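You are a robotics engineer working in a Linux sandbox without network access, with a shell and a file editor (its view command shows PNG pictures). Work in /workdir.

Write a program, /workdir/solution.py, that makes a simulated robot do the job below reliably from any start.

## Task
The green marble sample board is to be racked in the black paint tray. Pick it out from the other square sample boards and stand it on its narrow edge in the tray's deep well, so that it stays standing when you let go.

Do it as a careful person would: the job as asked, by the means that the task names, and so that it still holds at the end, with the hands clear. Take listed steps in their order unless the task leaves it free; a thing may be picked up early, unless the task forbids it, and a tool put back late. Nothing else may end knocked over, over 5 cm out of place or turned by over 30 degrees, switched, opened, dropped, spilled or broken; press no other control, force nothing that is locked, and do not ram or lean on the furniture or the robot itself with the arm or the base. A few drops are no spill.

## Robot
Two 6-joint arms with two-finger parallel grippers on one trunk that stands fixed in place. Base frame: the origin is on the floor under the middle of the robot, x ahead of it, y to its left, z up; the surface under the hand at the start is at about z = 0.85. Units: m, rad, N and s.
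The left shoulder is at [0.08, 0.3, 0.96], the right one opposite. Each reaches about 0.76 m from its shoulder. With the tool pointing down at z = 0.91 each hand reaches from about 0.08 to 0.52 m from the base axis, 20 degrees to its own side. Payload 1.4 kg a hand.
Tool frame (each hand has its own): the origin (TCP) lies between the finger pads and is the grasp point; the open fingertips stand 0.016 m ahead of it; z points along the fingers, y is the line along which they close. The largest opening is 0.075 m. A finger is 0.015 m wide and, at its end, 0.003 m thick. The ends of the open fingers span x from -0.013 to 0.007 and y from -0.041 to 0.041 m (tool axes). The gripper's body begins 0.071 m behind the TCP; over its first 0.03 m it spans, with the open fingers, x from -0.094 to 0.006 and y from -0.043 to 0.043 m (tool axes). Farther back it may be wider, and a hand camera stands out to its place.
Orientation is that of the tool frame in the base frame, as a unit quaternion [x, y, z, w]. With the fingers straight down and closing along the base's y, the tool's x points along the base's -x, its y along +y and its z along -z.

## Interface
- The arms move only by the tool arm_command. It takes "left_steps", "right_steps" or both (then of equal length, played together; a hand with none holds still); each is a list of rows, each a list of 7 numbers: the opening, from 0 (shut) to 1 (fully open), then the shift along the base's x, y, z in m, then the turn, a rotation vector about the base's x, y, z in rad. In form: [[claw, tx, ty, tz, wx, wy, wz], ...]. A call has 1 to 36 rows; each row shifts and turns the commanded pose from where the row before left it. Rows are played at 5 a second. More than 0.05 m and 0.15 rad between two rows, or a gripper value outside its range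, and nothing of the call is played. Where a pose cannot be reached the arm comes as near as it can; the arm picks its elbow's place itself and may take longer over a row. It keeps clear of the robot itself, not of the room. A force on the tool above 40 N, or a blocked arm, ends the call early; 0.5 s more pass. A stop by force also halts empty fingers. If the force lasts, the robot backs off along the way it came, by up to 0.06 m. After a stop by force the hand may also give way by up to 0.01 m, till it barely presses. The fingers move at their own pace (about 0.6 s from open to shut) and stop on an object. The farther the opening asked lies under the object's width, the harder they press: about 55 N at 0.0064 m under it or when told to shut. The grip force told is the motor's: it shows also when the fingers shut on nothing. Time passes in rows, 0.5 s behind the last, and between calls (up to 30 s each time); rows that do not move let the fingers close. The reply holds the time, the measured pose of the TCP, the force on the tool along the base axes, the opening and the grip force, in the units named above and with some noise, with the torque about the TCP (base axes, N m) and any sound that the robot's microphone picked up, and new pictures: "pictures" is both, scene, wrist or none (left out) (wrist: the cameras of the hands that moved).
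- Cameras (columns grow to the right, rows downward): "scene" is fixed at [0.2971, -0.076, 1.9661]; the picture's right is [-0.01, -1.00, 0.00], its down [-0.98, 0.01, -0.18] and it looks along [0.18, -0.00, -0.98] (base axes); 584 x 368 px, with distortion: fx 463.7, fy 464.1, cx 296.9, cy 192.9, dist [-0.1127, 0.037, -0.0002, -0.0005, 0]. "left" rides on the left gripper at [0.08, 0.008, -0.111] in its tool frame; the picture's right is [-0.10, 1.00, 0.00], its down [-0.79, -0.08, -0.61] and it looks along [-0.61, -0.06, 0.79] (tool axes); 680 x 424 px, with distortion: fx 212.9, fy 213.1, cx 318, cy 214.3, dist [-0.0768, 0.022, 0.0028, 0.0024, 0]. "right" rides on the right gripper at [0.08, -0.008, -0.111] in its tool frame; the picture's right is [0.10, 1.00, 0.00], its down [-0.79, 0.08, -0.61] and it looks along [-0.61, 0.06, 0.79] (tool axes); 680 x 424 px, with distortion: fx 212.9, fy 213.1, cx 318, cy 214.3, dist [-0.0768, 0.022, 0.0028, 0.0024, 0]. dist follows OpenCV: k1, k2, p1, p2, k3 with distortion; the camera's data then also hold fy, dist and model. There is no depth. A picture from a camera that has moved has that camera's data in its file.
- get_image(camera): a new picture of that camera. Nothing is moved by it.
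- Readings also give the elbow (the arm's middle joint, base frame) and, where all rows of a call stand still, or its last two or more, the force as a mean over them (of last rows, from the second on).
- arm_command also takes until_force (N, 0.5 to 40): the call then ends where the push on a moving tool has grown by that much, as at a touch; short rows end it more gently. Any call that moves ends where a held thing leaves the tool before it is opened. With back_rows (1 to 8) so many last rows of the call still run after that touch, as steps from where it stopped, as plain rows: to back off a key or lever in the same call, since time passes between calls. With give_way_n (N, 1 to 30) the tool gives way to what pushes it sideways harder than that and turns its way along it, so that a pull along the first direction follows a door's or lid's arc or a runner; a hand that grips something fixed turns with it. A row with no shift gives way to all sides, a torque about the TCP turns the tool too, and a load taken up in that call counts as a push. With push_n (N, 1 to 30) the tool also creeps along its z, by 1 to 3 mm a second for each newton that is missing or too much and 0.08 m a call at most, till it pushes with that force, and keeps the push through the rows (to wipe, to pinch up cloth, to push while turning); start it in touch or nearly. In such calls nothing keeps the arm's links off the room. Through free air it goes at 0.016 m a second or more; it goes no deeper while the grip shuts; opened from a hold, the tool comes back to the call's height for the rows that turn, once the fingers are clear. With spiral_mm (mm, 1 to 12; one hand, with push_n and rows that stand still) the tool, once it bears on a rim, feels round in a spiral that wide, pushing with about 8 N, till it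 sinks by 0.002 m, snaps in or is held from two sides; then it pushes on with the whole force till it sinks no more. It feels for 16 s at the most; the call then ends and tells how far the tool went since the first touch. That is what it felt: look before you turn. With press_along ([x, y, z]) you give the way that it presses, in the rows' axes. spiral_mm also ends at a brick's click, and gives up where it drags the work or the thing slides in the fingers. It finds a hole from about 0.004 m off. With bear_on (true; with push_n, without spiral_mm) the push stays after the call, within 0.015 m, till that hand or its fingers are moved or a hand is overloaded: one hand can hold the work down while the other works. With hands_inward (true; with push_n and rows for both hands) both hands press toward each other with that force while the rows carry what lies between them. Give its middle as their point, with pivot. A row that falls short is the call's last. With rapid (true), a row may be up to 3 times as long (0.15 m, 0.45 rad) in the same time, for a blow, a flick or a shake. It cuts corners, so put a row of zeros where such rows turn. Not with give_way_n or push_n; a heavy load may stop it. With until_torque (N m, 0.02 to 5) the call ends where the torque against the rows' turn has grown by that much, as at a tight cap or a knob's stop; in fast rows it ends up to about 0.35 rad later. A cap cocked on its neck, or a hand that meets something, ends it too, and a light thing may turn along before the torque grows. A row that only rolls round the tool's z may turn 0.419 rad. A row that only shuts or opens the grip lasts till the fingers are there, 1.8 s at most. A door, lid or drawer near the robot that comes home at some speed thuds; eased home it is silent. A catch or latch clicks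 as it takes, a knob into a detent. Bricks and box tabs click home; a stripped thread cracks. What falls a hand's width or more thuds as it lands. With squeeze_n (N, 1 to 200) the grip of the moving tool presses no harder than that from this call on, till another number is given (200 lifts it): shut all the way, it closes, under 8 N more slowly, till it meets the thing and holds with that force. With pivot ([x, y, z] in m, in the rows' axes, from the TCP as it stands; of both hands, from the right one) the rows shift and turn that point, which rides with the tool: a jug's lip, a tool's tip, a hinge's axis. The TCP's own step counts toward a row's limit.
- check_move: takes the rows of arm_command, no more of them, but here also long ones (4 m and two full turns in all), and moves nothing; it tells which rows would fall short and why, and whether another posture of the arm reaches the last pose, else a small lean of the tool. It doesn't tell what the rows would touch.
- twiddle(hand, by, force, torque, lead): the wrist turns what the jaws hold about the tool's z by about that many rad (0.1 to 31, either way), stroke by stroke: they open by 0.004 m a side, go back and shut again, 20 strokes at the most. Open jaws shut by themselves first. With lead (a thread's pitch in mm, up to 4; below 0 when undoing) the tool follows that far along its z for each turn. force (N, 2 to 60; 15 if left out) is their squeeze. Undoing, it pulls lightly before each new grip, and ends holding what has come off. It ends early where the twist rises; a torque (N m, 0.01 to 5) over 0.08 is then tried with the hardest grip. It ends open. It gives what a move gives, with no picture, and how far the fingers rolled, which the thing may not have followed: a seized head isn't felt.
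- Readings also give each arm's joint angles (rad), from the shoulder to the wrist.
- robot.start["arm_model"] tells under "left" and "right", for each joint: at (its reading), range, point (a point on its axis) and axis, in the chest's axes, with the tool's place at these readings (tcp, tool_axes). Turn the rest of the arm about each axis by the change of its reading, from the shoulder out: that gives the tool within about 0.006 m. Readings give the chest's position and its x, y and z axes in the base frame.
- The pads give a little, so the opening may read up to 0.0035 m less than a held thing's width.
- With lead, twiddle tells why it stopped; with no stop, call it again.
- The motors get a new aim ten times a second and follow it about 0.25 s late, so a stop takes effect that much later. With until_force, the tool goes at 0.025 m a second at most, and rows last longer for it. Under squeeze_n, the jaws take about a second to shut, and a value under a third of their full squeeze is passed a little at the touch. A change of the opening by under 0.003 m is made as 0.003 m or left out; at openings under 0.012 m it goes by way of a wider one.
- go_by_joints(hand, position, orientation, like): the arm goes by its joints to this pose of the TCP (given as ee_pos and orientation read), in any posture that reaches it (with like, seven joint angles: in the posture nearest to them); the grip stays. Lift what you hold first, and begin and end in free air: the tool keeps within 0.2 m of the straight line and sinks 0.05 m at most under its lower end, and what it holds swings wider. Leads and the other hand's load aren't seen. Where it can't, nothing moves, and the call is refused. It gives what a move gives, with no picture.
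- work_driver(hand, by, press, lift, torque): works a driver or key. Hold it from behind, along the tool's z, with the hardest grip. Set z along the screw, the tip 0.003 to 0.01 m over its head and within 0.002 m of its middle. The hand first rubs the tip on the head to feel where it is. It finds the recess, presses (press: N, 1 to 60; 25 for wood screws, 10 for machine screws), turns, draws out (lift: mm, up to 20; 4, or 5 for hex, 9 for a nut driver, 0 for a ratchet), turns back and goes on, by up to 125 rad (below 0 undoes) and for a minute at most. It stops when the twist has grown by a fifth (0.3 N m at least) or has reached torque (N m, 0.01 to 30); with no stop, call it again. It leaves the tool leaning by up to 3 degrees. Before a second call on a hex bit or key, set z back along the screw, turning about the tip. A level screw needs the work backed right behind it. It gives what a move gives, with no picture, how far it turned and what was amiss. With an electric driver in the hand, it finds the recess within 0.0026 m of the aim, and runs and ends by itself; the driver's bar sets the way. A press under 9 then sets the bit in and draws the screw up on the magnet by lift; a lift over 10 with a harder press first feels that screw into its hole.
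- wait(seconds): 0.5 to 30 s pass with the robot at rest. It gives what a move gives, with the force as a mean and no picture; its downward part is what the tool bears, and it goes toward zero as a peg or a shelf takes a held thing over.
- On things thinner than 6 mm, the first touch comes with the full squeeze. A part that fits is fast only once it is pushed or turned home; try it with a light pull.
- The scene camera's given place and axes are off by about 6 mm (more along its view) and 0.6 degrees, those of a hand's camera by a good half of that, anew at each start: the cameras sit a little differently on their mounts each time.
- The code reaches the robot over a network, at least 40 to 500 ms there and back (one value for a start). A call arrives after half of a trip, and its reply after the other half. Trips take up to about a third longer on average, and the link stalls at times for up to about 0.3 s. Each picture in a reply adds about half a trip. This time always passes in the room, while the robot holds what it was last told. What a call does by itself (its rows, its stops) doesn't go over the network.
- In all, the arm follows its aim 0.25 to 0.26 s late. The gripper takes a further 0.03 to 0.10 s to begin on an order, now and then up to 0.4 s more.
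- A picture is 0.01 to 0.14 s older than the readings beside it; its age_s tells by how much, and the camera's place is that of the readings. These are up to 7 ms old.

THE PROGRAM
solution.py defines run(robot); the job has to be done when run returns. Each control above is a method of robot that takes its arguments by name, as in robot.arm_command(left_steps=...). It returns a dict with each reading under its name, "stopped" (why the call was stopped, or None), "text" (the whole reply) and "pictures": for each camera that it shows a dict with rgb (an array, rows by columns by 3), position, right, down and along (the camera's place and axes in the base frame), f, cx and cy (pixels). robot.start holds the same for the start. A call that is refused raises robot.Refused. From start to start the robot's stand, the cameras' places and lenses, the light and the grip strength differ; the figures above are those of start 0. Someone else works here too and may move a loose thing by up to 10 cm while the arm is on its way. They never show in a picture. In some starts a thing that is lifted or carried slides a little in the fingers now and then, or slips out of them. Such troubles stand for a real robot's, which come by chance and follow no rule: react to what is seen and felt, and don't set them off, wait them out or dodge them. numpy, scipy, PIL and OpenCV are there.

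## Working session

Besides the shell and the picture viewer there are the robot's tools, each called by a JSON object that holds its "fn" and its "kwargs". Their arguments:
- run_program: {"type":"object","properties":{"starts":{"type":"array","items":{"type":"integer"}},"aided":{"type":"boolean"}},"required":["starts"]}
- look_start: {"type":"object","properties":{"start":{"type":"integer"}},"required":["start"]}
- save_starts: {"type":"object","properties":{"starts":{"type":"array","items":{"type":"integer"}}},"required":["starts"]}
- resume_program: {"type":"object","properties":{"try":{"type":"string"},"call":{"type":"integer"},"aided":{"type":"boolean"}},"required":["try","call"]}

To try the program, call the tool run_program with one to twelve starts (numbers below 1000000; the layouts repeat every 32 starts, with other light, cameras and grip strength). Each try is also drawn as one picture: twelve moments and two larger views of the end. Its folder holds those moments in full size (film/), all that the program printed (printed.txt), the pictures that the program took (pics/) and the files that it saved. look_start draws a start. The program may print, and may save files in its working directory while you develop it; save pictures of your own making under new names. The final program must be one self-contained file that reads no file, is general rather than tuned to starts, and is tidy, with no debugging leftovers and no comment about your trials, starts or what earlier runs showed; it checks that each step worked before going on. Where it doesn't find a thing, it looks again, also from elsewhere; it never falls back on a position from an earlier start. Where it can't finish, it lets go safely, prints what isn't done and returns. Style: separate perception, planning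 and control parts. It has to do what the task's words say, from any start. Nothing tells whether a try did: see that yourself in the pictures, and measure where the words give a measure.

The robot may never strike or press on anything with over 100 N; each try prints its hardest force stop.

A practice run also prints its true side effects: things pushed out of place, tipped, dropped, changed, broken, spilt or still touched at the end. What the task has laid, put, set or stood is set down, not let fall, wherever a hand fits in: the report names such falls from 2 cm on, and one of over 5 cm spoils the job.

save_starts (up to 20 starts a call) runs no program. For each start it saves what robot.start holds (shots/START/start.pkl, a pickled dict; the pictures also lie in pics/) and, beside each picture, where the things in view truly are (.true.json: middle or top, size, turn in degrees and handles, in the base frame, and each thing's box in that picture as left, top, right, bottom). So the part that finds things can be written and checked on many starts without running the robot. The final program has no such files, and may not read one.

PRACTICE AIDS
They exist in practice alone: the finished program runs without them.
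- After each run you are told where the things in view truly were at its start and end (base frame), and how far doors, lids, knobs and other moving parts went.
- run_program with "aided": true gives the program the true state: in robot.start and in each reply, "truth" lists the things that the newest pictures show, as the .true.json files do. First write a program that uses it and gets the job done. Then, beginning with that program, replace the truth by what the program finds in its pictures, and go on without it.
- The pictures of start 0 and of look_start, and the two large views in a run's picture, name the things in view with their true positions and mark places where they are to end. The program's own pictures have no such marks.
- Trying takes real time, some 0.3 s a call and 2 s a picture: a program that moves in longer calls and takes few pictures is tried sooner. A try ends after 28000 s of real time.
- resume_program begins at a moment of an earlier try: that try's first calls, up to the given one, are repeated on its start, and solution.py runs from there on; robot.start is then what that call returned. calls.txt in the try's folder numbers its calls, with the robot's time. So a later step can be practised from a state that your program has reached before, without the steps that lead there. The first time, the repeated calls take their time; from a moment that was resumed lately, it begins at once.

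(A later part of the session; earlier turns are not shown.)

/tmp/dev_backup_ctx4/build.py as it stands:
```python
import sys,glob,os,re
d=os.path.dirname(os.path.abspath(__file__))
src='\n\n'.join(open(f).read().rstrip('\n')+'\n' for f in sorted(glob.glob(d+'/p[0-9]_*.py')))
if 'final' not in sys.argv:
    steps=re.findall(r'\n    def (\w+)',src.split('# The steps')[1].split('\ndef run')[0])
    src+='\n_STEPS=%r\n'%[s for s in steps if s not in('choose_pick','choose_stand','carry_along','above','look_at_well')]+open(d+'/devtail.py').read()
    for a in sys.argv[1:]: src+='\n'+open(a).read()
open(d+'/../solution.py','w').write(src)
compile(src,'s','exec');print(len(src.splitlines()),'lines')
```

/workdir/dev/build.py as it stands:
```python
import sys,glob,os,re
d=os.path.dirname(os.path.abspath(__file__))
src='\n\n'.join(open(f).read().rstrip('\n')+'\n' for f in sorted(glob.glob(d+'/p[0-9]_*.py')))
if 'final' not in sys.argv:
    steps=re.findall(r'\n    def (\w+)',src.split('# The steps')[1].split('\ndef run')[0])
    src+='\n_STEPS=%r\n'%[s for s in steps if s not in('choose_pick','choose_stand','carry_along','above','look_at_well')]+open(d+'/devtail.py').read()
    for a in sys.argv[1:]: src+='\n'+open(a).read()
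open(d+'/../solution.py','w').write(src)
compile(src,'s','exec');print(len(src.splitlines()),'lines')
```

{"fn": "run_program", "kwargs": {"starts": [480,481,482,483,484,485,486,487,488,489,490,491], "aided": true}}

```text
start 480: the program ran to its end; ended at 87 s after 48 calls; force stops 0; side effects: none; picture: runs/040_start480/film.png
truly, at the start (base frame, m): green marble sample middle [0.51, 0.1, 0.895], turned -90.0 degrees; paint tray middle [0.6, -0.3, 0.882], turned -90.0 degrees; white marble sample middle [0.54, 0.1, 0.877], turned -75.0 degrees; black marble sample middle [0.55, 0.1, 0.859], turned -90.0 degrees; long stirring stick middle [0.77, 0.4, 0.854], turned -90.0 degrees; rough sample board middle [0.68, 0.59, 0.859], turned -90.0 degrees
truly, at the end (base frame, m): green marble sample middle [0.604, -0.201, 0.929], turned 180.0 degrees; paint tray middle [0.6, -0.3, 0.882], turned -90.0 degrees; white marble sample middle [0.54, 0.1, 0.877], turned -75.0 degrees; black marble sample middle [0.55, 0.1, 0.859], turned -90.0 degrees
Done: the green board stands on its edge in the tray's well.

start 481: the program ran to its end; ended at 76 s after 45 calls; force stops 0; side effects: none; picture: runs/040_start481/film.png
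truly, at the start (base frame, m): green marble sample middle [0.41, 0.2, 0.895], turned -90.0 degrees; paint tray middle [0.5, -0.2, 0.882], turned -90.0 degrees; white marble sample middle [0.44, 0.2, 0.877], turned -75.0 degrees; black marble sample middle [0.45, 0.2, 0.859], turned -90.0 degrees; long stirring stick middle [0.67, 0.5, 0.854], turned -90.0 degrees; rough sample board middle [0.58, 0.69, 0.859], turned -90.0 degrees
truly, at the end (base frame, m): green marble sample middle [0.503, -0.103, 0.929], turned 180.0 degrees; paint tray middle [0.501, -0.2, 0.882], turned -90.0 degrees; white marble sample middle [0.44, 0.2, 0.877], turned -75.0 degrees; black marble sample middle [0.45, 0.2, 0.859], turned -90.0 degrees; long stirring stick middle [0.67, 0.5, 0.854], turned -90.0 degrees; rough sample board middle [0.58, 0.69, 0.859], turned -90.0 degrees
Done: the green board stands on its edge in the tray's well.

start 482: the program ran to its end; ended at 73 s after 46 calls; force stops 0; side effects: none; picture: runs/040_start482/film.png
truly, at the start (base frame, m): green marble sample middle [0.46, 0.25, 0.895], turned -90.0 degrees; paint tray middle [0.55, -0.15, 0.882], turned -90.0 degrees; white marble sample middle [0.49, 0.25, 0.877], turned -75.0 degrees; black marble sample middle [0.5, 0.25, 0.859], turned -90.0 degrees
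truly, at the end (base frame, m): green marble sample middle [0.526, -0.05, 0.929], turned -180.0 degrees; paint tray middle [0.55, -0.15, 0.882], turned -90.0 degrees; white marble sample middle [0.49, 0.25, 0.877], turned -75.0 degrees; black marble sample middle [0.5, 0.25, 0.859], turned -90.0 degrees
Done: the green board stands on its edge in the tray's well.

start 483: the program ran to its end; ended at 80 s after 45 calls; force stops 0; side effects: none; picture: runs/040_start483/film.png
truly, at the start (base frame, m): green marble sample middle [0.46, 0.15, 0.895], turned -90.0 degrees; paint tray middle [0.55, -0.25, 0.882], turned -90.0 degrees; white marble sample middle [0.49, 0.15, 0.877], turned -75.0 degrees; black marble sample middle [0.5, 0.15, 0.859], turned -90.0 degrees; long stirring stick middle [0.72, 0.45, 0.854], turned -90.0 degrees; rough sample board middle [0.63, 0.64, 0.859], turned -90.0 degrees
truly, at the end (base frame, m): green marble sample middle [0.552, -0.151, 0.929], turned 179.0 degrees; paint tray middle [0.556, -0.249, 0.882], turned -91.0 degrees; white marble sample middle [0.49, 0.15, 0.877], turned -75.0 degrees; black marble sample middle [0.5, 0.15, 0.859], turned -90.0 degrees; rough sample board middle [0.63, 0.64, 0.859], turned -90.0 degrees
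Done: the green board stands on its edge in the tray's well.

start 484: the program ran to its end; ended at 82 s after 42 calls; force stops 0; side effects: none; picture: runs/040_start484/film.png
truly, at the start (base frame, m): green marble sample middle [0.46, 0.1, 0.895], turned -90.0 degrees; paint tray middle [0.55, -0.3, 0.882], turned -90.0 degrees; white marble sample middle [0.49, 0.1, 0.877], turned -75.0 degrees; black marble sample middle [0.5, 0.1, 0.859], turned -90.0 degrees; long stirring stick middle [0.72, 0.4, 0.854], turned -90.0 degrees; rough sample board middle [0.63, 0.59, 0.859], turned -90.0 degrees
truly, at the end (base frame, m): green marble sample middle [0.54, -0.205, 0.929], turned -180.0 degrees; paint tray middle [0.55, -0.3, 0.882], turned -90.0 degrees; white marble sample middle [0.49, 0.1, 0.877], turned -75.0 degrees; black marble sample middle [0.5, 0.1, 0.859], turned -90.0 degrees; rough sample board middle [0.63, 0.59, 0.859], turned -90.0 degrees
Done: the green board stands on its edge in the tray's well.

start 485: the program ran to its end; ended at 66 s after 43 calls; force stops 0; side effects: none; picture: runs/040_start485/film.png
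truly, at the start (base frame, m): green marble sample middle [0.41, 0.1, 0.895], turned -90.0 degrees; paint tray middle [0.5, -0.3, 0.882], turned -90.0 degrees; white marble sample middle [0.44, 0.1, 0.877], turned -75.0 degrees; black marble sample middle [0.45, 0.1, 0.859], turned -90.0 degrees; long stirring stick middle [0.67, 0.4, 0.854], turned -90.0 degrees; rough sample board middle [0.58, 0.59, 0.859], turned -90.0 degrees
truly, at the end (base frame, m): green marble sample middle [0.496, -0.12, 0.929], turned 180.0 degrees; paint tray middle [0.502, -0.214, 0.882], turned -90.0 degrees; white marble sample middle [0.44, 0.1, 0.877], turned -75.0 degrees; black marble sample middle [0.45, 0.1, 0.859], turned -90.0 degrees; rough sample board middle [0.58, 0.59, 0.859], turned -90.0 degrees; long stirring stick middle [0.67, 0.4, 0.854], turned -90.0 degrees
Done: the green board stands on its edge in the tray's well.

start 486: the program ran to its end; ended at 79 s after 46 calls; force stops 0; side effects: none; picture: runs/040_start486/film.png
truly, at the start (base frame, m): green marble sample middle [0.41, 0.15, 0.895], turned -90.0 degrees; paint tray middle [0.5, -0.25, 0.882], turned -90.0 degrees; white marble sample middle [0.44, 0.15, 0.877], turned -75.0 degrees; black marble sample middle [0.45, 0.15, 0.859], turned -90.0 degrees; long stirring stick middle [0.67, 0.45, 0.854], turned -90.0 degrees; rough sample board middle [0.58, 0.64, 0.859], turned -90.0 degrees
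truly, at the end (base frame, m): green marble sample middle [0.499, -0.154, 0.929], turned 180.0 degrees; paint tray middle [0.5, -0.25, 0.882], turned -90.0 degrees; white marble sample middle [0.442, 0.15, 0.877], turned -74.0 degrees; black marble sample middle [0.45, 0.15, 0.859], turned -90.0 degrees; rough sample board middle [0.58, 0.64, 0.859], turned -90.0 degrees; long stirring stick middle [0.67, 0.45, 0.854], turned -90.0 degrees
Done: the green board stands on its edge in the tray's well.

start 487: the program ran to its end; ended at 72 s after 46 calls; force stops 0; side effects: none; picture: runs/040_start487/film.png
truly, at the start (base frame, m): green marble sample middle [0.51, 0.1, 0.895], turned -90.0 degrees; paint tray middle [0.6, -0.3, 0.882], turned -90.0 degrees; white marble sample middle [0.54, 0.1, 0.877], turned -75.0 degrees; black marble sample middle [0.55, 0.1, 0.859], turned -90.0 degrees; long stirring stick middle [0.77, 0.4, 0.854], turned -90.0 degrees; rough sample board middle [0.68, 0.59, 0.859], turned -90.0 degrees
truly, at the end (base frame, m): green marble sample middle [0.604, -0.204, 0.929], turned -179.0 degrees; paint tray middle [0.6, -0.3, 0.882], turned -90.0 degrees; white marble sample middle [0.54, 0.1, 0.877], turned -75.0 degrees; black marble sample middle [0.55, 0.1, 0.859], turned -90.0 degrees
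Done: the green board stands on its edge in the tray's well.

start 488: the program ran to its end; ended at 74 s after 41 calls; force stops 0; side effects: none; picture: runs/040_start488/film.png
truly, at the start (base frame, m): green marble sample middle [0.41, 0.2, 0.895], turned -90.0 degrees; paint tray middle [0.5, -0.2, 0.882], turned -90.0 degrees; white marble sample middle [0.44, 0.2, 0.877], turned -75.0 degrees; black marble sample middle [0.45, 0.2, 0.859], turned -90.0 degrees; long stirring stick middle [0.67, 0.5, 0.854], turned -90.0 degrees; rough sample board middle [0.58, 0.69, 0.859], turned -90.0 degrees
truly, at the end (base frame, m): green marble sample middle [0.499, -0.102, 0.929], turned -179.0 degrees; paint tray middle [0.5, -0.2, 0.882], turned -90.0 degrees; white marble sample middle [0.44, 0.2, 0.877], turned -75.0 degrees; black marble sample middle [0.45, 0.2, 0.859], turned -90.0 degrees; long stirring stick middle [0.67, 0.5, 0.854], turned -90.0 degrees; rough sample board middle [0.58, 0.69, 0.859], turned -90.0 degrees
Done: the green board stands on its edge in the tray's well.

start 489: the program ran to its end; ended at 78 s after 47 calls; force stops 0; side effects: none; picture: runs/040_start489/film.png
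truly, at the start (base frame, m): green marble sample middle [0.46, 0.25, 0.895], turned -90.0 degrees; paint tray middle [0.55, -0.15, 0.882], turned -90.0 degrees; white marble sample middle [0.49, 0.25, 0.877], turned -75.0 degrees; black marble sample middle [0.5, 0.25, 0.859], turned -90.0 degrees
truly, at the end (base frame, m): green marble sample middle [0.546, -0.054, 0.929], turned -180.0 degrees; paint tray middle [0.55, -0.15, 0.882], turned -90.0 degrees; white marble sample middle [0.49, 0.25, 0.877], turned -75.0 degrees; black marble sample middle [0.5, 0.25, 0.859], turned -90.0 degrees
Done: the green board stands on its edge in the tray's well.

start 490: the program ran to its end; ended at 72 s after 48 calls; force stops 0; side effects: none; picture: runs/040_start490/film.png
truly, at the start (base frame, m): green marble sample middle [0.46, 0.15, 0.895], turned -90.0 degrees; paint tray middle [0.55, -0.25, 0.882], turned -90.0 degrees; white marble sample middle [0.49, 0.15, 0.877], turned -75.0 degrees; black marble sample middle [0.5, 0.15, 0.859], turned -90.0 degrees; long stirring stick middle [0.72, 0.45, 0.854], turned -90.0 degrees; rough sample board middle [0.63, 0.64, 0.859], turned -90.0 degrees
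truly, at the end (base frame, m): green marble sample middle [0.549, -0.155, 0.929], turned 180.0 degrees; paint tray middle [0.55, -0.25, 0.882], turned -90.0 degrees; white marble sample middle [0.49, 0.15, 0.877], turned -75.0 degrees; black marble sample middle [0.5, 0.15, 0.859], turned -90.0 degrees; rough sample board middle [0.63, 0.64, 0.859], turned -90.0 degrees
Done: the green board stands on its edge in the tray's well.

start 491: the program ran to its end; ended at 76 s after 44 calls; force stops 0; side effects: none; picture: runs/040_start491/film.png
truly, at the start (base frame, m): green marble sample middle [0.46, 0.1, 0.895], turned -90.0 degrees; paint tray middle [0.55, -0.3, 0.882], turned -90.0 degrees; white marble sample middle [0.49, 0.1, 0.877], turned -75.0 degrees; black marble sample middle [0.5, 0.1, 0.859], turned -90.0 degrees; long stirring stick middle [0.72, 0.4, 0.854], turned -90.0 degrees; rough sample board middle [0.63, 0.59, 0.859], turned -90.0 degrees
truly, at the end (base frame, m): green marble sample middle [0.53, -0.203, 0.929], turned -180.0 degrees; paint tray middle [0.55, -0.3, 0.882], turned -90.0 degrees; white marble sample middle [0.49, 0.1, 0.877], turned -75.0 degrees; black marble sample middle [0.5, 0.1, 0.859], turned -90.0 degrees; rough sample board middle [0.63, 0.59, 0.859], turned -90.0 degrees
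Done: the green board stands on its edge in the tray's well.
```

```bash
cd /workdir/dev; python3 summ.py 040 | cut -c1-260
```

```text
040_start480 tips [[-31,-41,37],[-44,-48,-21]] depth [26, 22, 20, 19, 18] minshare 0.79 carry#28:right hand out of reach, app carry#32:right hand out of reach, app
040_start481 tips [[-34,-42,41],[-46,-51,-18]] depth [25, 23, 22, 21, 21] minshare 0.85
040_start482 tips [[-30,-40,37],[-42,-47,-21]] depth [28, 28, 29, 29, 29] minshare 0.73 carry#27:right hand out of reach, app
040_start483 tips [[-31,-41,36],[-44,-48,-22]] depth [28, 18, 16, 16, 16, 17, 16] minshare 0.89 carry#27:right hand out of reach, app
040_start484 tips [[-30,-42,36],[-43,-49,-22]] depth [28, 21, 25, 26, 27] minshare 0.85 carry#26:right hand out of reach, app release#37:right hand out of reach, app
040_start485 tips [[-30,-40,40],[-43,-48,-18]] depth [29, 28, 27, 28, 28] minshare 0.72 go_to_board#7:paint moved [2, 86, 0] yaw-90.0
040_start486 tips [[-32,-42,41],[-47,-45,-18]] depth [30, 31, 31, 31, 30] minshare 0.69
040_start487 tips [[-33,-36,36],[-44,-45,-22]] depth [34, 30, 28, 28, 27] minshare 0.73 carry#28:right hand out of reach, app
040_start488 tips [[-29,-41,40],[-42,-48,-18]] depth [29, 29, 30, 30, 29] minshare 0.68
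040_start489 tips [[-30,-42,36],[-43,-50,-22]] depth [27, 24, 28, 23, 25] minshare 0.71 carry#27:right hand out of reach, app
040_start490 tips [[-32,-39,36],[-45,-47,-22]] depth [28, 30, 29, 30, 30] minshare 0.87
040_start491 tips [[-30,-43,37],[-44,-48,-22]] depth [27, 27, 30, 28, 28] minshare 0.87 carry#28:right hand out of reach, app
```

```bash
cd /workdir/dev; python3 build.py final; cp ../solution.py final_041.py; cd ..; grep -nE "truth|open\(|_log|pickle|json|TODO|start [0-9]" solution.py; awk 'length>100' solution.py | wc -l; python3 -m pyflakes solution.py 2>&1 | head -3; md5sum solution.py; tail -16 solution.py
```

```text
1472 lines
0
python3.13: No module named pyflakes
28bcd4c010fc5e41c9f87b438659e27b  solution.py
        scene.grasp = None
        hand.settle(open_at, 0.004)


def run(robot):
    job = Job(robot)
    for number in range(ATTEMPTS):
        try:
            job.attempt(number)
        except Setback as setback:
            print(f"Attempt {number + 1}: {setback}.")
        else:
            print("Done: the green board stands on its edge in the tray's well.")
            return
    job.give_up()
    print("Not done: the green board has not been stood in the tray's well.")
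```

{"fn": "run_program", "kwargs": {"starts": [2016,2017,2018,2019,2020,2021,2022,2023,2024,2025,2026,2027]}}

```text
start 2016: the program ran to its end; ended at 93 s after 46 calls; force stops 0; side effects: none; picture: runs/041_start2016/film.png
truly, at the start (base frame, m): green marble sample middle [0.51, 0.1, 0.895], turned -90.0 degrees; paint tray middle [0.6, -0.3, 0.882], turned -90.0 degrees; white marble sample middle [0.54, 0.1, 0.877], turned -75.0 degrees; black marble sample middle [0.55, 0.1, 0.859], turned -90.0 degrees; long stirring stick middle [0.77, 0.4, 0.854], turned -90.0 degrees; rough sample board middle [0.68, 0.59, 0.859], turned -90.0 degrees
truly, at the end (base frame, m): green marble sample middle [0.597, -0.203, 0.929], turned 180.0 degrees; paint tray middle [0.6, -0.3, 0.882], turned -90.0 degrees; white marble sample middle [0.54, 0.1, 0.877], turned -75.0 degrees; black marble sample middle [0.55, 0.1, 0.859], turned -90.0 degrees
Done: the green board stands on its edge in the tray's well.

start 2017: the program ran to its end; ended at 75 s after 42 calls; force stops 0; side effects: none; picture: runs/041_start2017/film.png
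truly, at the start (base frame, m): green marble sample middle [0.41, 0.2, 0.895], turned -90.0 degrees; paint tray middle [0.5, -0.2, 0.882], turned -90.0 degrees; white marble sample middle [0.44, 0.2, 0.877], turned -75.0 degrees; black marble sample middle [0.45, 0.2, 0.859], turned -90.0 degrees; long stirring stick middle [0.67, 0.5, 0.854], turned -90.0 degrees; rough sample board middle [0.58, 0.69, 0.859], turned -90.0 degrees
truly, at the end (base frame, m): green marble sample middle [0.502, -0.102, 0.929], turned -180.0 degrees; paint tray middle [0.5, -0.2, 0.882], turned -90.0 degrees; white marble sample middle [0.44, 0.2, 0.877], turned -75.0 degrees; black marble sample middle [0.45, 0.2, 0.859], turned -90.0 degrees; long stirring stick middle [0.67, 0.5, 0.854], turned -90.0 degrees; rough sample board middle [0.58, 0.69, 0.859], turned -90.0 degrees
Done: the green board stands on its edge in the tray's well.

start 2018: the program ran to its end; ended at 90 s after 47 calls; force stops 0; side effects: none; picture: runs/041_start2018/film.png
truly, at the start (base frame, m): green marble sample middle [0.46, 0.25, 0.895], turned -90.0 degrees; paint tray middle [0.55, -0.15, 0.882], turned -90.0 degrees; white marble sample middle [0.49, 0.25, 0.877], turned -75.0 degrees; black marble sample middle [0.5, 0.25, 0.859], turned -90.0 degrees
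truly, at the end (base frame, m): green marble sample middle [0.536, -0.051, 0.929], turned -180.0 degrees; paint tray middle [0.55, -0.15, 0.882], turned -90.0 degrees; white marble sample middle [0.492, 0.25, 0.877], turned -74.0 degrees; black marble sample middle [0.5, 0.25, 0.859], turned -90.0 degrees
Done: the green board stands on its edge in the tray's well.

start 2019: the program ran to its end; ended at 91 s after 54 calls; force stops 0; side effects: none; picture: runs/041_start2019/film.png
truly, at the start (base frame, m): green marble sample middle [0.46, 0.15, 0.895], turned -90.0 degrees; paint tray middle [0.55, -0.25, 0.882], turned -90.0 degrees; white marble sample middle [0.49, 0.15, 0.877], turned -75.0 degrees; black marble sample middle [0.5, 0.15, 0.859], turned -90.0 degrees; long stirring stick middle [0.72, 0.45, 0.854], turned -90.0 degrees; rough sample board middle [0.63, 0.64, 0.859], turned -90.0 degrees
truly, at the end (base frame, m): green marble sample middle [0.545, -0.152, 0.929], turned -180.0 degrees; paint tray middle [0.55, -0.25, 0.882], turned -90.0 degrees; white marble sample middle [0.492, 0.15, 0.877], turned -74.0 degrees; black marble sample middle [0.5, 0.15, 0.859], turned -90.0 degrees; rough sample board middle [0.63, 0.64, 0.859], turned -90.0 degrees
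Done: the green board stands on its edge in the tray's well.

start 2020: the program ran to its end; ended at 72 s after 42 calls; force stops 0; side effects: none; picture: runs/041_start2020/film.png
truly, at the start (base frame, m): green marble sample middle [0.46, 0.1, 0.895], turned -90.0 degrees; paint tray middle [0.55, -0.3, 0.882], turned -90.0 degrees; white marble sample middle [0.49, 0.1, 0.877], turned -75.0 degrees; black marble sample middle [0.5, 0.1, 0.859], turned -90.0 degrees; long stirring stick middle [0.72, 0.4, 0.854], turned -90.0 degrees; rough sample board middle [0.63, 0.59, 0.859], turned -90.0 degrees
truly, at the end (base frame, m): green marble sample middle [0.544, -0.205, 0.929], turned 180.0 degrees; paint tray middle [0.55, -0.3, 0.882], turned -90.0 degrees; white marble sample middle [0.49, 0.1, 0.877], turned -75.0 degrees; black marble sample middle [0.5, 0.1, 0.859], turned -90.0 degrees; rough sample board middle [0.63, 0.59, 0.859], turned -90.0 degrees
Done: the green board stands on its edge in the tray's well.

start 2021: the program ran to its end; ended at 79 s after 39 calls; force stops 0; side effects: none; picture: runs/041_start2021/film.png
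truly, at the start (base frame, m): green marble sample middle [0.41, 0.1, 0.895], turned -90.0 degrees; paint tray middle [0.5, -0.3, 0.882], turned -90.0 degrees; white marble sample middle [0.44, 0.1, 0.877], turned -75.0 degrees; black marble sample middle [0.45, 0.1, 0.859], turned -90.0 degrees; long stirring stick middle [0.67, 0.4, 0.854], turned -90.0 degrees; rough sample board middle [0.58, 0.59, 0.859], turned -90.0 degrees
truly, at the end (base frame, m): green marble sample middle [0.496, -0.206, 0.929], turned -180.0 degrees; paint tray middle [0.5, -0.3, 0.882], turned -90.0 degrees; white marble sample middle [0.44, 0.1, 0.877], turned -75.0 degrees; rough sample board middle [0.58, 0.59, 0.859], turned -90.0 degrees; black marble sample middle [0.45, 0.1, 0.859], turned -90.0 degrees; long stirring stick middle [0.67, 0.4, 0.854], turned -90.0 degrees
Done: the green board stands on its edge in the tray's well.

start 2022: the program ran to its end; ended at 88 s after 49 calls; force stops 0; side effects: none; picture: runs/041_start2022/film.png
truly, at the start (base frame, m): green marble sample middle [0.41, 0.15, 0.895], turned -90.0 degrees; paint tray middle [0.5, -0.25, 0.882], turned -90.0 degrees; white marble sample middle [0.44, 0.15, 0.877], turned -75.0 degrees; black marble sample middle [0.45, 0.15, 0.859], turned -90.0 degrees; long stirring stick middle [0.67, 0.45, 0.854], turned -90.0 degrees; rough sample board middle [0.58, 0.64, 0.859], turned -90.0 degrees
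truly, at the end (base frame, m): green marble sample middle [0.5, -0.153, 0.929], turned 180.0 degrees; paint tray middle [0.5, -0.25, 0.882], turned -90.0 degrees; white marble sample middle [0.44, 0.15, 0.877], turned -75.0 degrees; black marble sample middle [0.45, 0.15, 0.859], turned -90.0 degrees; rough sample board middle [0.58, 0.64, 0.859], turned -90.0 degrees; long stirring stick middle [0.67, 0.45, 0.854], turned -90.0 degrees
Done: the green board stands on its edge in the tray's well.

start 2023: the program ran to its end; ended at 79 s after 44 calls; force stops 0; side effects: none; picture: runs/041_start2023/film.png
truly, at the start (base frame, m): green marble sample middle [0.51, 0.1, 0.895], turned -90.0 degrees; paint tray middle [0.6, -0.3, 0.882], turned -90.0 degrees; white marble sample middle [0.54, 0.1, 0.877], turned -75.0 degrees; black marble sample middle [0.55, 0.1, 0.859], turned -90.0 degrees; long stirring stick middle [0.77, 0.4, 0.854], turned -90.0 degrees; rough sample board middle [0.68, 0.59, 0.859], turned -90.0 degrees
truly, at the end (base frame, m): green marble sample middle [0.6, -0.206, 0.929], turned -180.0 degrees; paint tray middle [0.6, -0.3, 0.882], turned -90.0 degrees; white marble sample middle [0.54, 0.1, 0.877], turned -75.0 degrees; black marble sample middle [0.55, 0.1, 0.859], turned -90.0 degrees
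Done: the green board stands on its edge in the tray's well.

start 2024: the program ran to its end; ended at 71 s after 43 calls; force stops 0; side effects: none; picture: runs/041_start2024/film.png
truly, at the start (base frame, m): green marble sample middle [0.41, 0.2, 0.895], turned -90.0 degrees; paint tray middle [0.5, -0.2, 0.882], turned -90.0 degrees; white marble sample middle [0.44, 0.2, 0.877], turned -75.0 degrees; black marble sample middle [0.45, 0.2, 0.859], turned -90.0 degrees; long stirring stick middle [0.67, 0.5, 0.854], turned -90.0 degrees; rough sample board middle [0.58, 0.69, 0.859], turned -90.0 degrees
truly, at the end (base frame, m): green marble sample middle [0.502, -0.103, 0.929], turned -180.0 degrees; paint tray middle [0.5, -0.2, 0.882], turned -90.0 degrees; white marble sample middle [0.44, 0.2, 0.877], turned -75.0 degrees; black marble sample middle [0.45, 0.2, 0.859], turned -90.0 degrees; long stirring stick middle [0.67, 0.5, 0.854], turned -90.0 degrees; rough sample board middle [0.58, 0.69, 0.859], turned -90.0 degrees
Done: the green board stands on its edge in the tray's well.

start 2025: the program ran to its end; ended at 91 s after 55 calls; force stops 0; side effects: none; picture: runs/041_start2025/film.png
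truly, at the start (base frame, m): green marble sample middle [0.46, 0.25, 0.895], turned -90.0 degrees; paint tray middle [0.55, -0.15, 0.882], turned -90.0 degrees; white marble sample middle [0.49, 0.25, 0.877], turned -75.0 degrees; black marble sample middle [0.5, 0.25, 0.859], turned -90.0 degrees
truly, at the end (base frame, m): green marble sample middle [0.548, -0.052, 0.929], turned 180.0 degrees; paint tray middle [0.55, -0.15, 0.882], turned -90.0 degrees; white marble sample middle [0.49, 0.25, 0.877], turned -75.0 degrees; black marble sample middle [0.5, 0.25, 0.859], turned -90.0 degrees
Done: the green board stands on its edge in the tray's well.

start 2026: the program ran to its end; ended at 77 s after 40 calls; force stops 0; side effects: none; picture: runs/041_start2026/film.png
truly, at the start (base frame, m): green marble sample middle [0.46, 0.15, 0.895], turned -90.0 degrees; paint tray middle [0.55, -0.25, 0.882], turned -90.0 degrees; white marble sample middle [0.49, 0.15, 0.877], turned -75.0 degrees; black marble sample middle [0.5, 0.15, 0.859], turned -90.0 degrees; long stirring stick middle [0.72, 0.45, 0.854], turned -90.0 degrees; rough sample board middle [0.63, 0.64, 0.859], turned -90.0 degrees
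truly, at the end (base frame, m): green marble sample middle [0.544, -0.153, 0.929], turned -180.0 degrees; paint tray middle [0.552, -0.25, 0.882], turned -90.0 degrees; white marble sample middle [0.49, 0.15, 0.877], turned -75.0 degrees; black marble sample middle [0.5, 0.15, 0.859], turned -90.0 degrees; rough sample board middle [0.63, 0.64, 0.859], turned -90.0 degrees
Done: the green board stands on its edge in the tray's well.

start 2027: the program ran to its end; ended at 74 s after 42 calls; force stops 0; side effects: none; picture: runs/041_start2027/film.png
truly, at the start (base frame, m): green marble sample middle [0.46, 0.1, 0.895], turned -90.0 degrees; paint tray middle [0.55, -0.3, 0.882], turned -90.0 degrees; white marble sample middle [0.49, 0.1, 0.877], turned -75.0 degrees; black marble sample middle [0.5, 0.1, 0.859], turned -90.0 degrees; long stirring stick middle [0.72, 0.4, 0.854], turned -90.0 degrees; rough sample board middle [0.63, 0.59, 0.859], turned -90.0 degrees
truly, at the end (base frame, m): green marble sample middle [0.549, -0.204, 0.929], turned 180.0 degrees; paint tray middle [0.55, -0.3, 0.882], turned -90.0 degrees; white marble sample middle [0.493, 0.101, 0.877], turned -73.0 degrees; black marble sample middle [0.5, 0.1, 0.859], turned -90.0 degrees; rough sample board middle [0.63, 0.59, 0.859], turned -90.0 degrees
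Done: the green board stands on its edge in the tray's well.
```

View /workdir/runs/041_start2025/film.png

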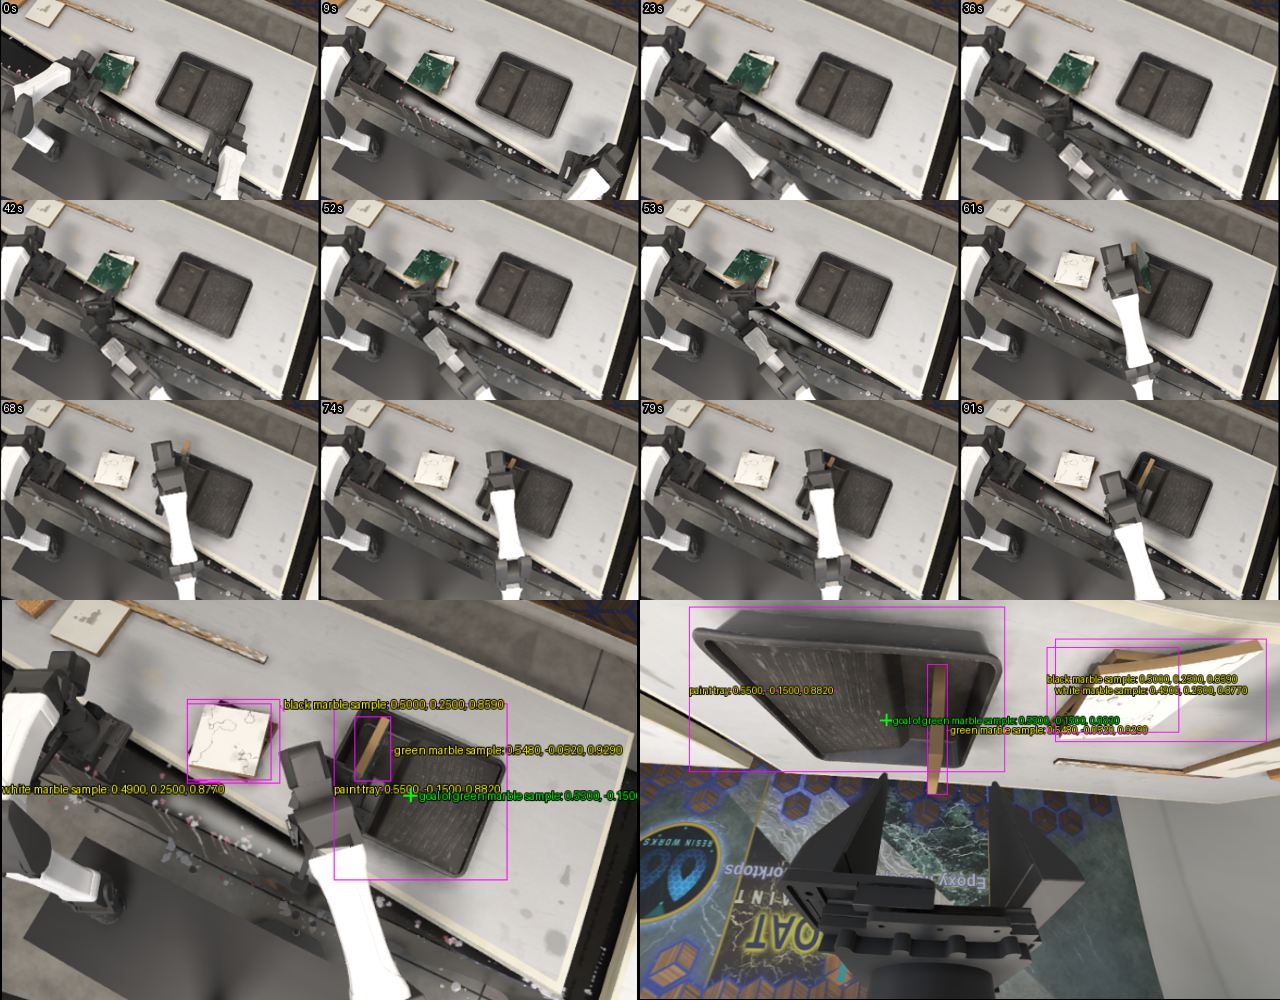

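{"fn": "run_program", "kwargs": {"starts": [52031,73410,91337,120008,204869,333333,417791,500014,612352,745671,860423,999999]}}

```text
start 52031: the program ran to its end; ended at 72 s after 41 calls; force stops 0; side effects: none; picture: runs/042_start52031/film.png
truly, at the start (base frame, m): green marble sample middle [0.41, 0.15, 0.895], turned -90.0 degrees; paint tray middle [0.5, -0.25, 0.882], turned -90.0 degrees; white marble sample middle [0.44, 0.15, 0.877], turned -75.0 degrees; black marble sample middle [0.45, 0.15, 0.859], turned -90.0 degrees; long stirring stick middle [0.67, 0.45, 0.854], turned -90.0 degrees; rough sample board middle [0.58, 0.64, 0.859], turned -90.0 degrees
truly, at the end (base frame, m): green marble sample middle [0.495, -0.152, 0.929], turned -180.0 degrees; paint tray middle [0.5, -0.25, 0.882], turned -90.0 degrees; white marble sample middle [0.444, 0.152, 0.877], turned -74.0 degrees; black marble sample middle [0.45, 0.15, 0.859], turned -90.0 degrees; rough sample board middle [0.58, 0.64, 0.859], turned -90.0 degrees; long stirring stick middle [0.67, 0.45, 0.854], turned -90.0 degrees
Done: the green board stands on its edge in the tray's well.

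start 73410: the program ran to its end; ended at 89 s after 44 calls; force stops 0; side effects: none; picture: runs/042_start73410/film.png
truly, at the start (base frame, m): green marble sample middle [0.46, 0.25, 0.895], turned -90.0 degrees; paint tray middle [0.55, -0.15, 0.882], turned -90.0 degrees; white marble sample middle [0.49, 0.25, 0.877], turned -75.0 degrees; black marble sample middle [0.5, 0.25, 0.859], turned -90.0 degrees
truly, at the end (base frame, m): green marble sample middle [0.547, -0.054, 0.929], turned 180.0 degrees; paint tray middle [0.55, -0.15, 0.882], turned -90.0 degrees; white marble sample middle [0.49, 0.25, 0.877], turned -75.0 degrees; black marble sample middle [0.5, 0.25, 0.859], turned -90.0 degrees
Done: the green board stands on its edge in the tray's well.

start 91337: the program ran to its end; ended at 80 s after 42 calls; force stops 0; side effects: none; picture: runs/042_start91337/film.png
truly, at the start (base frame, m): green marble sample middle [0.46, 0.25, 0.895], turned -90.0 degrees; paint tray middle [0.55, -0.15, 0.882], turned -90.0 degrees; white marble sample middle [0.49, 0.25, 0.877], turned -75.0 degrees; black marble sample middle [0.5, 0.25, 0.859], turned -90.0 degrees
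truly, at the end (base frame, m): green marble sample middle [0.55, -0.05, 0.929], turned -180.0 degrees; paint tray middle [0.552, -0.149, 0.882], turned -90.0 degrees; white marble sample middle [0.49, 0.25, 0.877], turned -75.0 degrees; black marble sample middle [0.5, 0.25, 0.859], turned -90.0 degrees
Done: the green board stands on its edge in the tray's well.

start 120008: the program ran to its end; ended at 76 s after 45 calls; force stops 0; side effects: none; picture: runs/042_start120008/film.png
truly, at the start (base frame, m): green marble sample middle [0.41, 0.2, 0.895], turned -90.0 degrees; paint tray middle [0.5, -0.2, 0.882], turned -90.0 degrees; white marble sample middle [0.44, 0.2, 0.877], turned -75.0 degrees; black marble sample middle [0.45, 0.2, 0.859], turned -90.0 degrees; long stirring stick middle [0.67, 0.5, 0.854], turned -90.0 degrees; rough sample board middle [0.58, 0.69, 0.859], turned -90.0 degrees
truly, at the end (base frame, m): green marble sample middle [0.5, -0.101, 0.929], turned -180.0 degrees; paint tray middle [0.5, -0.2, 0.882], turned -90.0 degrees; white marble sample middle [0.44, 0.2, 0.877], turned -75.0 degrees; black marble sample middle [0.45, 0.2, 0.859], turned -90.0 degrees; long stirring stick middle [0.67, 0.5, 0.854], turned -90.0 degrees; rough sample board middle [0.58, 0.69, 0.859], turned -90.0 degrees
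Done: the green board stands on its edge in the tray's well.

start 204869: the program ran to its end; ended at 86 s after 42 calls; force stops 0; side effects: none; picture: runs/042_start204869/film.png
truly, at the start (base frame, m): green marble sample middle [0.41, 0.1, 0.895], turned -90.0 degrees; paint tray middle [0.5, -0.3, 0.882], turned -90.0 degrees; white marble sample middle [0.44, 0.1, 0.877], turned -75.0 degrees; black marble sample middle [0.45, 0.1, 0.859], turned -90.0 degrees; long stirring stick middle [0.67, 0.4, 0.854], turned -90.0 degrees; rough sample board middle [0.58, 0.59, 0.859], turned -90.0 degrees
truly, at the end (base frame, m): green marble sample middle [0.497, -0.205, 0.929], turned -180.0 degrees; paint tray middle [0.5, -0.3, 0.882], turned -90.0 degrees; white marble sample middle [0.441, 0.1, 0.877], turned -75.0 degrees; rough sample board middle [0.58, 0.59, 0.859], turned -90.0 degrees; black marble sample middle [0.45, 0.1, 0.859], turned -90.0 degrees; long stirring stick middle [0.67, 0.4, 0.854], turned -90.0 degrees
Done: the green board stands on its edge in the tray's well.

start 333333: the program ran to its end; ended at 86 s after 40 calls; force stops 0; side effects: none; picture: runs/042_start333333/film.png
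truly, at the start (base frame, m): green marble sample middle [0.41, 0.1, 0.895], turned -90.0 degrees; paint tray middle [0.503, -0.301, 0.882], turned -90.0 degrees; white marble sample middle [0.44, 0.1, 0.877], turned -75.0 degrees; black marble sample middle [0.45, 0.1, 0.859], turned -90.0 degrees; long stirring stick middle [0.67, 0.4, 0.854], turned -90.0 degrees; rough sample board middle [0.58, 0.59, 0.859], turned -90.0 degrees
truly, at the end (base frame, m): green marble sample middle [0.505, -0.206, 0.929], turned 180.0 degrees; paint tray middle [0.503, -0.301, 0.882], turned -90.0 degrees; rough sample board middle [0.58, 0.59, 0.859], turned -90.0 degrees; white marble sample middle [0.44, 0.1, 0.877], turned -75.0 degrees; black marble sample middle [0.45, 0.1, 0.859], turned -90.0 degrees; long stirring stick middle [0.67, 0.4, 0.854], turned -90.0 degrees
Done: the green board stands on its edge in the tray's well.

start 417791: the program ran to its end; ended at 74 s after 41 calls; force stops 0; side effects: none; picture: runs/042_start417791/film.png
truly, at the start (base frame, m): green marble sample middle [0.41, 0.15, 0.895], turned -90.0 degrees; paint tray middle [0.5, -0.25, 0.882], turned -90.0 degrees; white marble sample middle [0.44, 0.15, 0.877], turned -75.0 degrees; black marble sample middle [0.45, 0.15, 0.859], turned -90.0 degrees; long stirring stick middle [0.67, 0.45, 0.854], turned -90.0 degrees; rough sample board middle [0.58, 0.64, 0.859], turned -90.0 degrees
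truly, at the end (base frame, m): green marble sample middle [0.495, -0.152, 0.929], turned 180.0 degrees; paint tray middle [0.5, -0.25, 0.882], turned -90.0 degrees; white marble sample middle [0.44, 0.15, 0.877], turned -75.0 degrees; black marble sample middle [0.45, 0.15, 0.859], turned -90.0 degrees; rough sample board middle [0.58, 0.64, 0.859], turned -90.0 degrees; long stirring stick middle [0.67, 0.45, 0.854], turned -90.0 degrees
Done: the green board stands on its edge in the tray's well.

start 500014: the program ran to its end; ended at 90 s after 52 calls; force stops 0; side effects: none; picture: runs/042_start500014/film.png
truly, at the start (base frame, m): green marble sample middle [0.46, 0.25, 0.895], turned -90.0 degrees; paint tray middle [0.55, -0.15, 0.882], turned -90.0 degrees; white marble sample middle [0.49, 0.25, 0.877], turned -75.0 degrees; black marble sample middle [0.5, 0.25, 0.859], turned -90.0 degrees
truly, at the end (base frame, m): green marble sample middle [0.525, -0.052, 0.929], turned -180.0 degrees; paint tray middle [0.551, -0.15, 0.882], turned -90.0 degrees; white marble sample middle [0.49, 0.25, 0.877], turned -75.0 degrees; black marble sample middle [0.5, 0.25, 0.859], turned -90.0 degrees
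Done: the green board stands on its edge in the tray's well.

start 612352: the program ran to its end; ended at 77 s after 46 calls; force stops 0; side effects: none; picture: runs/042_start612352/film.png
truly, at the start (base frame, m): green marble sample middle [0.51, 0.1, 0.895], turned -90.0 degrees; paint tray middle [0.6, -0.3, 0.882], turned -90.0 degrees; white marble sample middle [0.54, 0.1, 0.877], turned -75.0 degrees; black marble sample middle [0.55, 0.1, 0.859], turned -90.0 degrees; long stirring stick middle [0.77, 0.4, 0.854], turned -90.0 degrees; rough sample board middle [0.68, 0.59, 0.859], turned -90.0 degrees
truly, at the end (base frame, m): green marble sample middle [0.582, -0.202, 0.929], turned 180.0 degrees; paint tray middle [0.6, -0.3, 0.882], turned -90.0 degrees; white marble sample middle [0.54, 0.1, 0.877], turned -75.0 degrees; black marble sample middle [0.55, 0.1, 0.859], turned -90.0 degrees
Done: the green board stands on its edge in the tray's well.

start 745671: the program ran to its end; ended at 70 s after 41 calls; force stops 0; side effects: none; picture: runs/042_start745671/film.png
truly, at the start (base frame, m): green marble sample middle [0.51, 0.1, 0.895], turned -90.0 degrees; paint tray middle [0.6, -0.3, 0.882], turned -90.0 degrees; white marble sample middle [0.54, 0.1, 0.877], turned -75.0 degrees; black marble sample middle [0.55, 0.1, 0.859], turned -90.0 degrees; long stirring stick middle [0.77, 0.4, 0.854], turned -90.0 degrees; rough sample board middle [0.68, 0.59, 0.859], turned -90.0 degrees
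truly, at the end (base frame, m): green marble sample middle [0.597, -0.205, 0.929], turned 180.0 degrees; paint tray middle [0.6, -0.3, 0.882], turned -90.0 degrees; white marble sample middle [0.542, 0.1, 0.877], turned -74.0 degrees; black marble sample middle [0.55, 0.1, 0.859], turned -90.0 degrees
Done: the green board stands on its edge in the tray's well.

start 860423: the program ran to its end; ended at 77 s after 45 calls; force stops 0; side effects: none; picture: runs/042_start860423/film.png
truly, at the start (base frame, m): green marble sample middle [0.51, 0.1, 0.895], turned -90.0 degrees; paint tray middle [0.6, -0.3, 0.882], turned -90.0 degrees; white marble sample middle [0.54, 0.1, 0.877], turned -75.0 degrees; black marble sample middle [0.55, 0.1, 0.859], turned -90.0 degrees; long stirring stick middle [0.77, 0.4, 0.854], turned -90.0 degrees; rough sample board middle [0.68, 0.59, 0.859], turned -90.0 degrees
truly, at the end (base frame, m): green marble sample middle [0.597, -0.206, 0.929], turned 180.0 degrees; paint tray middle [0.6, -0.3, 0.882], turned -90.0 degrees; white marble sample middle [0.543, 0.101, 0.877], turned -73.0 degrees; black marble sample middle [0.55, 0.1, 0.859], turned -90.0 degrees
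Done: the green board stands on its edge in the tray's well.

start 999999: the program ran to its end; ended at 80 s after 42 calls; force stops 0; side effects: none; picture: runs/042_start999999/film.png
truly, at the start (base frame, m): green marble sample middle [0.41, 0.15, 0.895], turned -90.0 degrees; paint tray middle [0.5, -0.25, 0.882], turned -90.0 degrees; white marble sample middle [0.44, 0.15, 0.877], turned -75.0 degrees; black marble sample middle [0.45, 0.15, 0.859], turned -90.0 degrees; long stirring stick middle [0.67, 0.45, 0.854], turned -90.0 degrees; rough sample board middle [0.58, 0.64, 0.859], turned -90.0 degrees
truly, at the end (base frame, m): green marble sample middle [0.497, -0.151, 0.929], turned 180.0 degrees; paint tray middle [0.5, -0.25, 0.882], turned -90.0 degrees; white marble sample middle [0.44, 0.15, 0.877], turned -75.0 degrees; black marble sample middle [0.45, 0.15, 0.859], turned -90.0 degrees; rough sample board middle [0.58, 0.64, 0.859], turned -90.0 degrees; long stirring stick middle [0.67, 0.45, 0.854], turned -90.0 degrees
Done: the green board stands on its edge in the tray's well.
```

```bash
cd /workdir; md5sum solution.py dev/final_041.py runs/042_start999999/solution.py runs/041_start2016/solution.py; cat runs/04[12]_*/printed.txt | sort | uniq -c
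```

```text
28bcd4c010fc5e41c9f87b438659e27b  solution.py
28bcd4c010fc5e41c9f87b438659e27b  dev/final_041.py
28bcd4c010fc5e41c9f87b438659e27b  runs/042_start999999/solution.py
28bcd4c010fc5e41c9f87b438659e27b  runs/041_start2016/solution.py
     24 Done: the green board stands on its edge in the tray's well.
```

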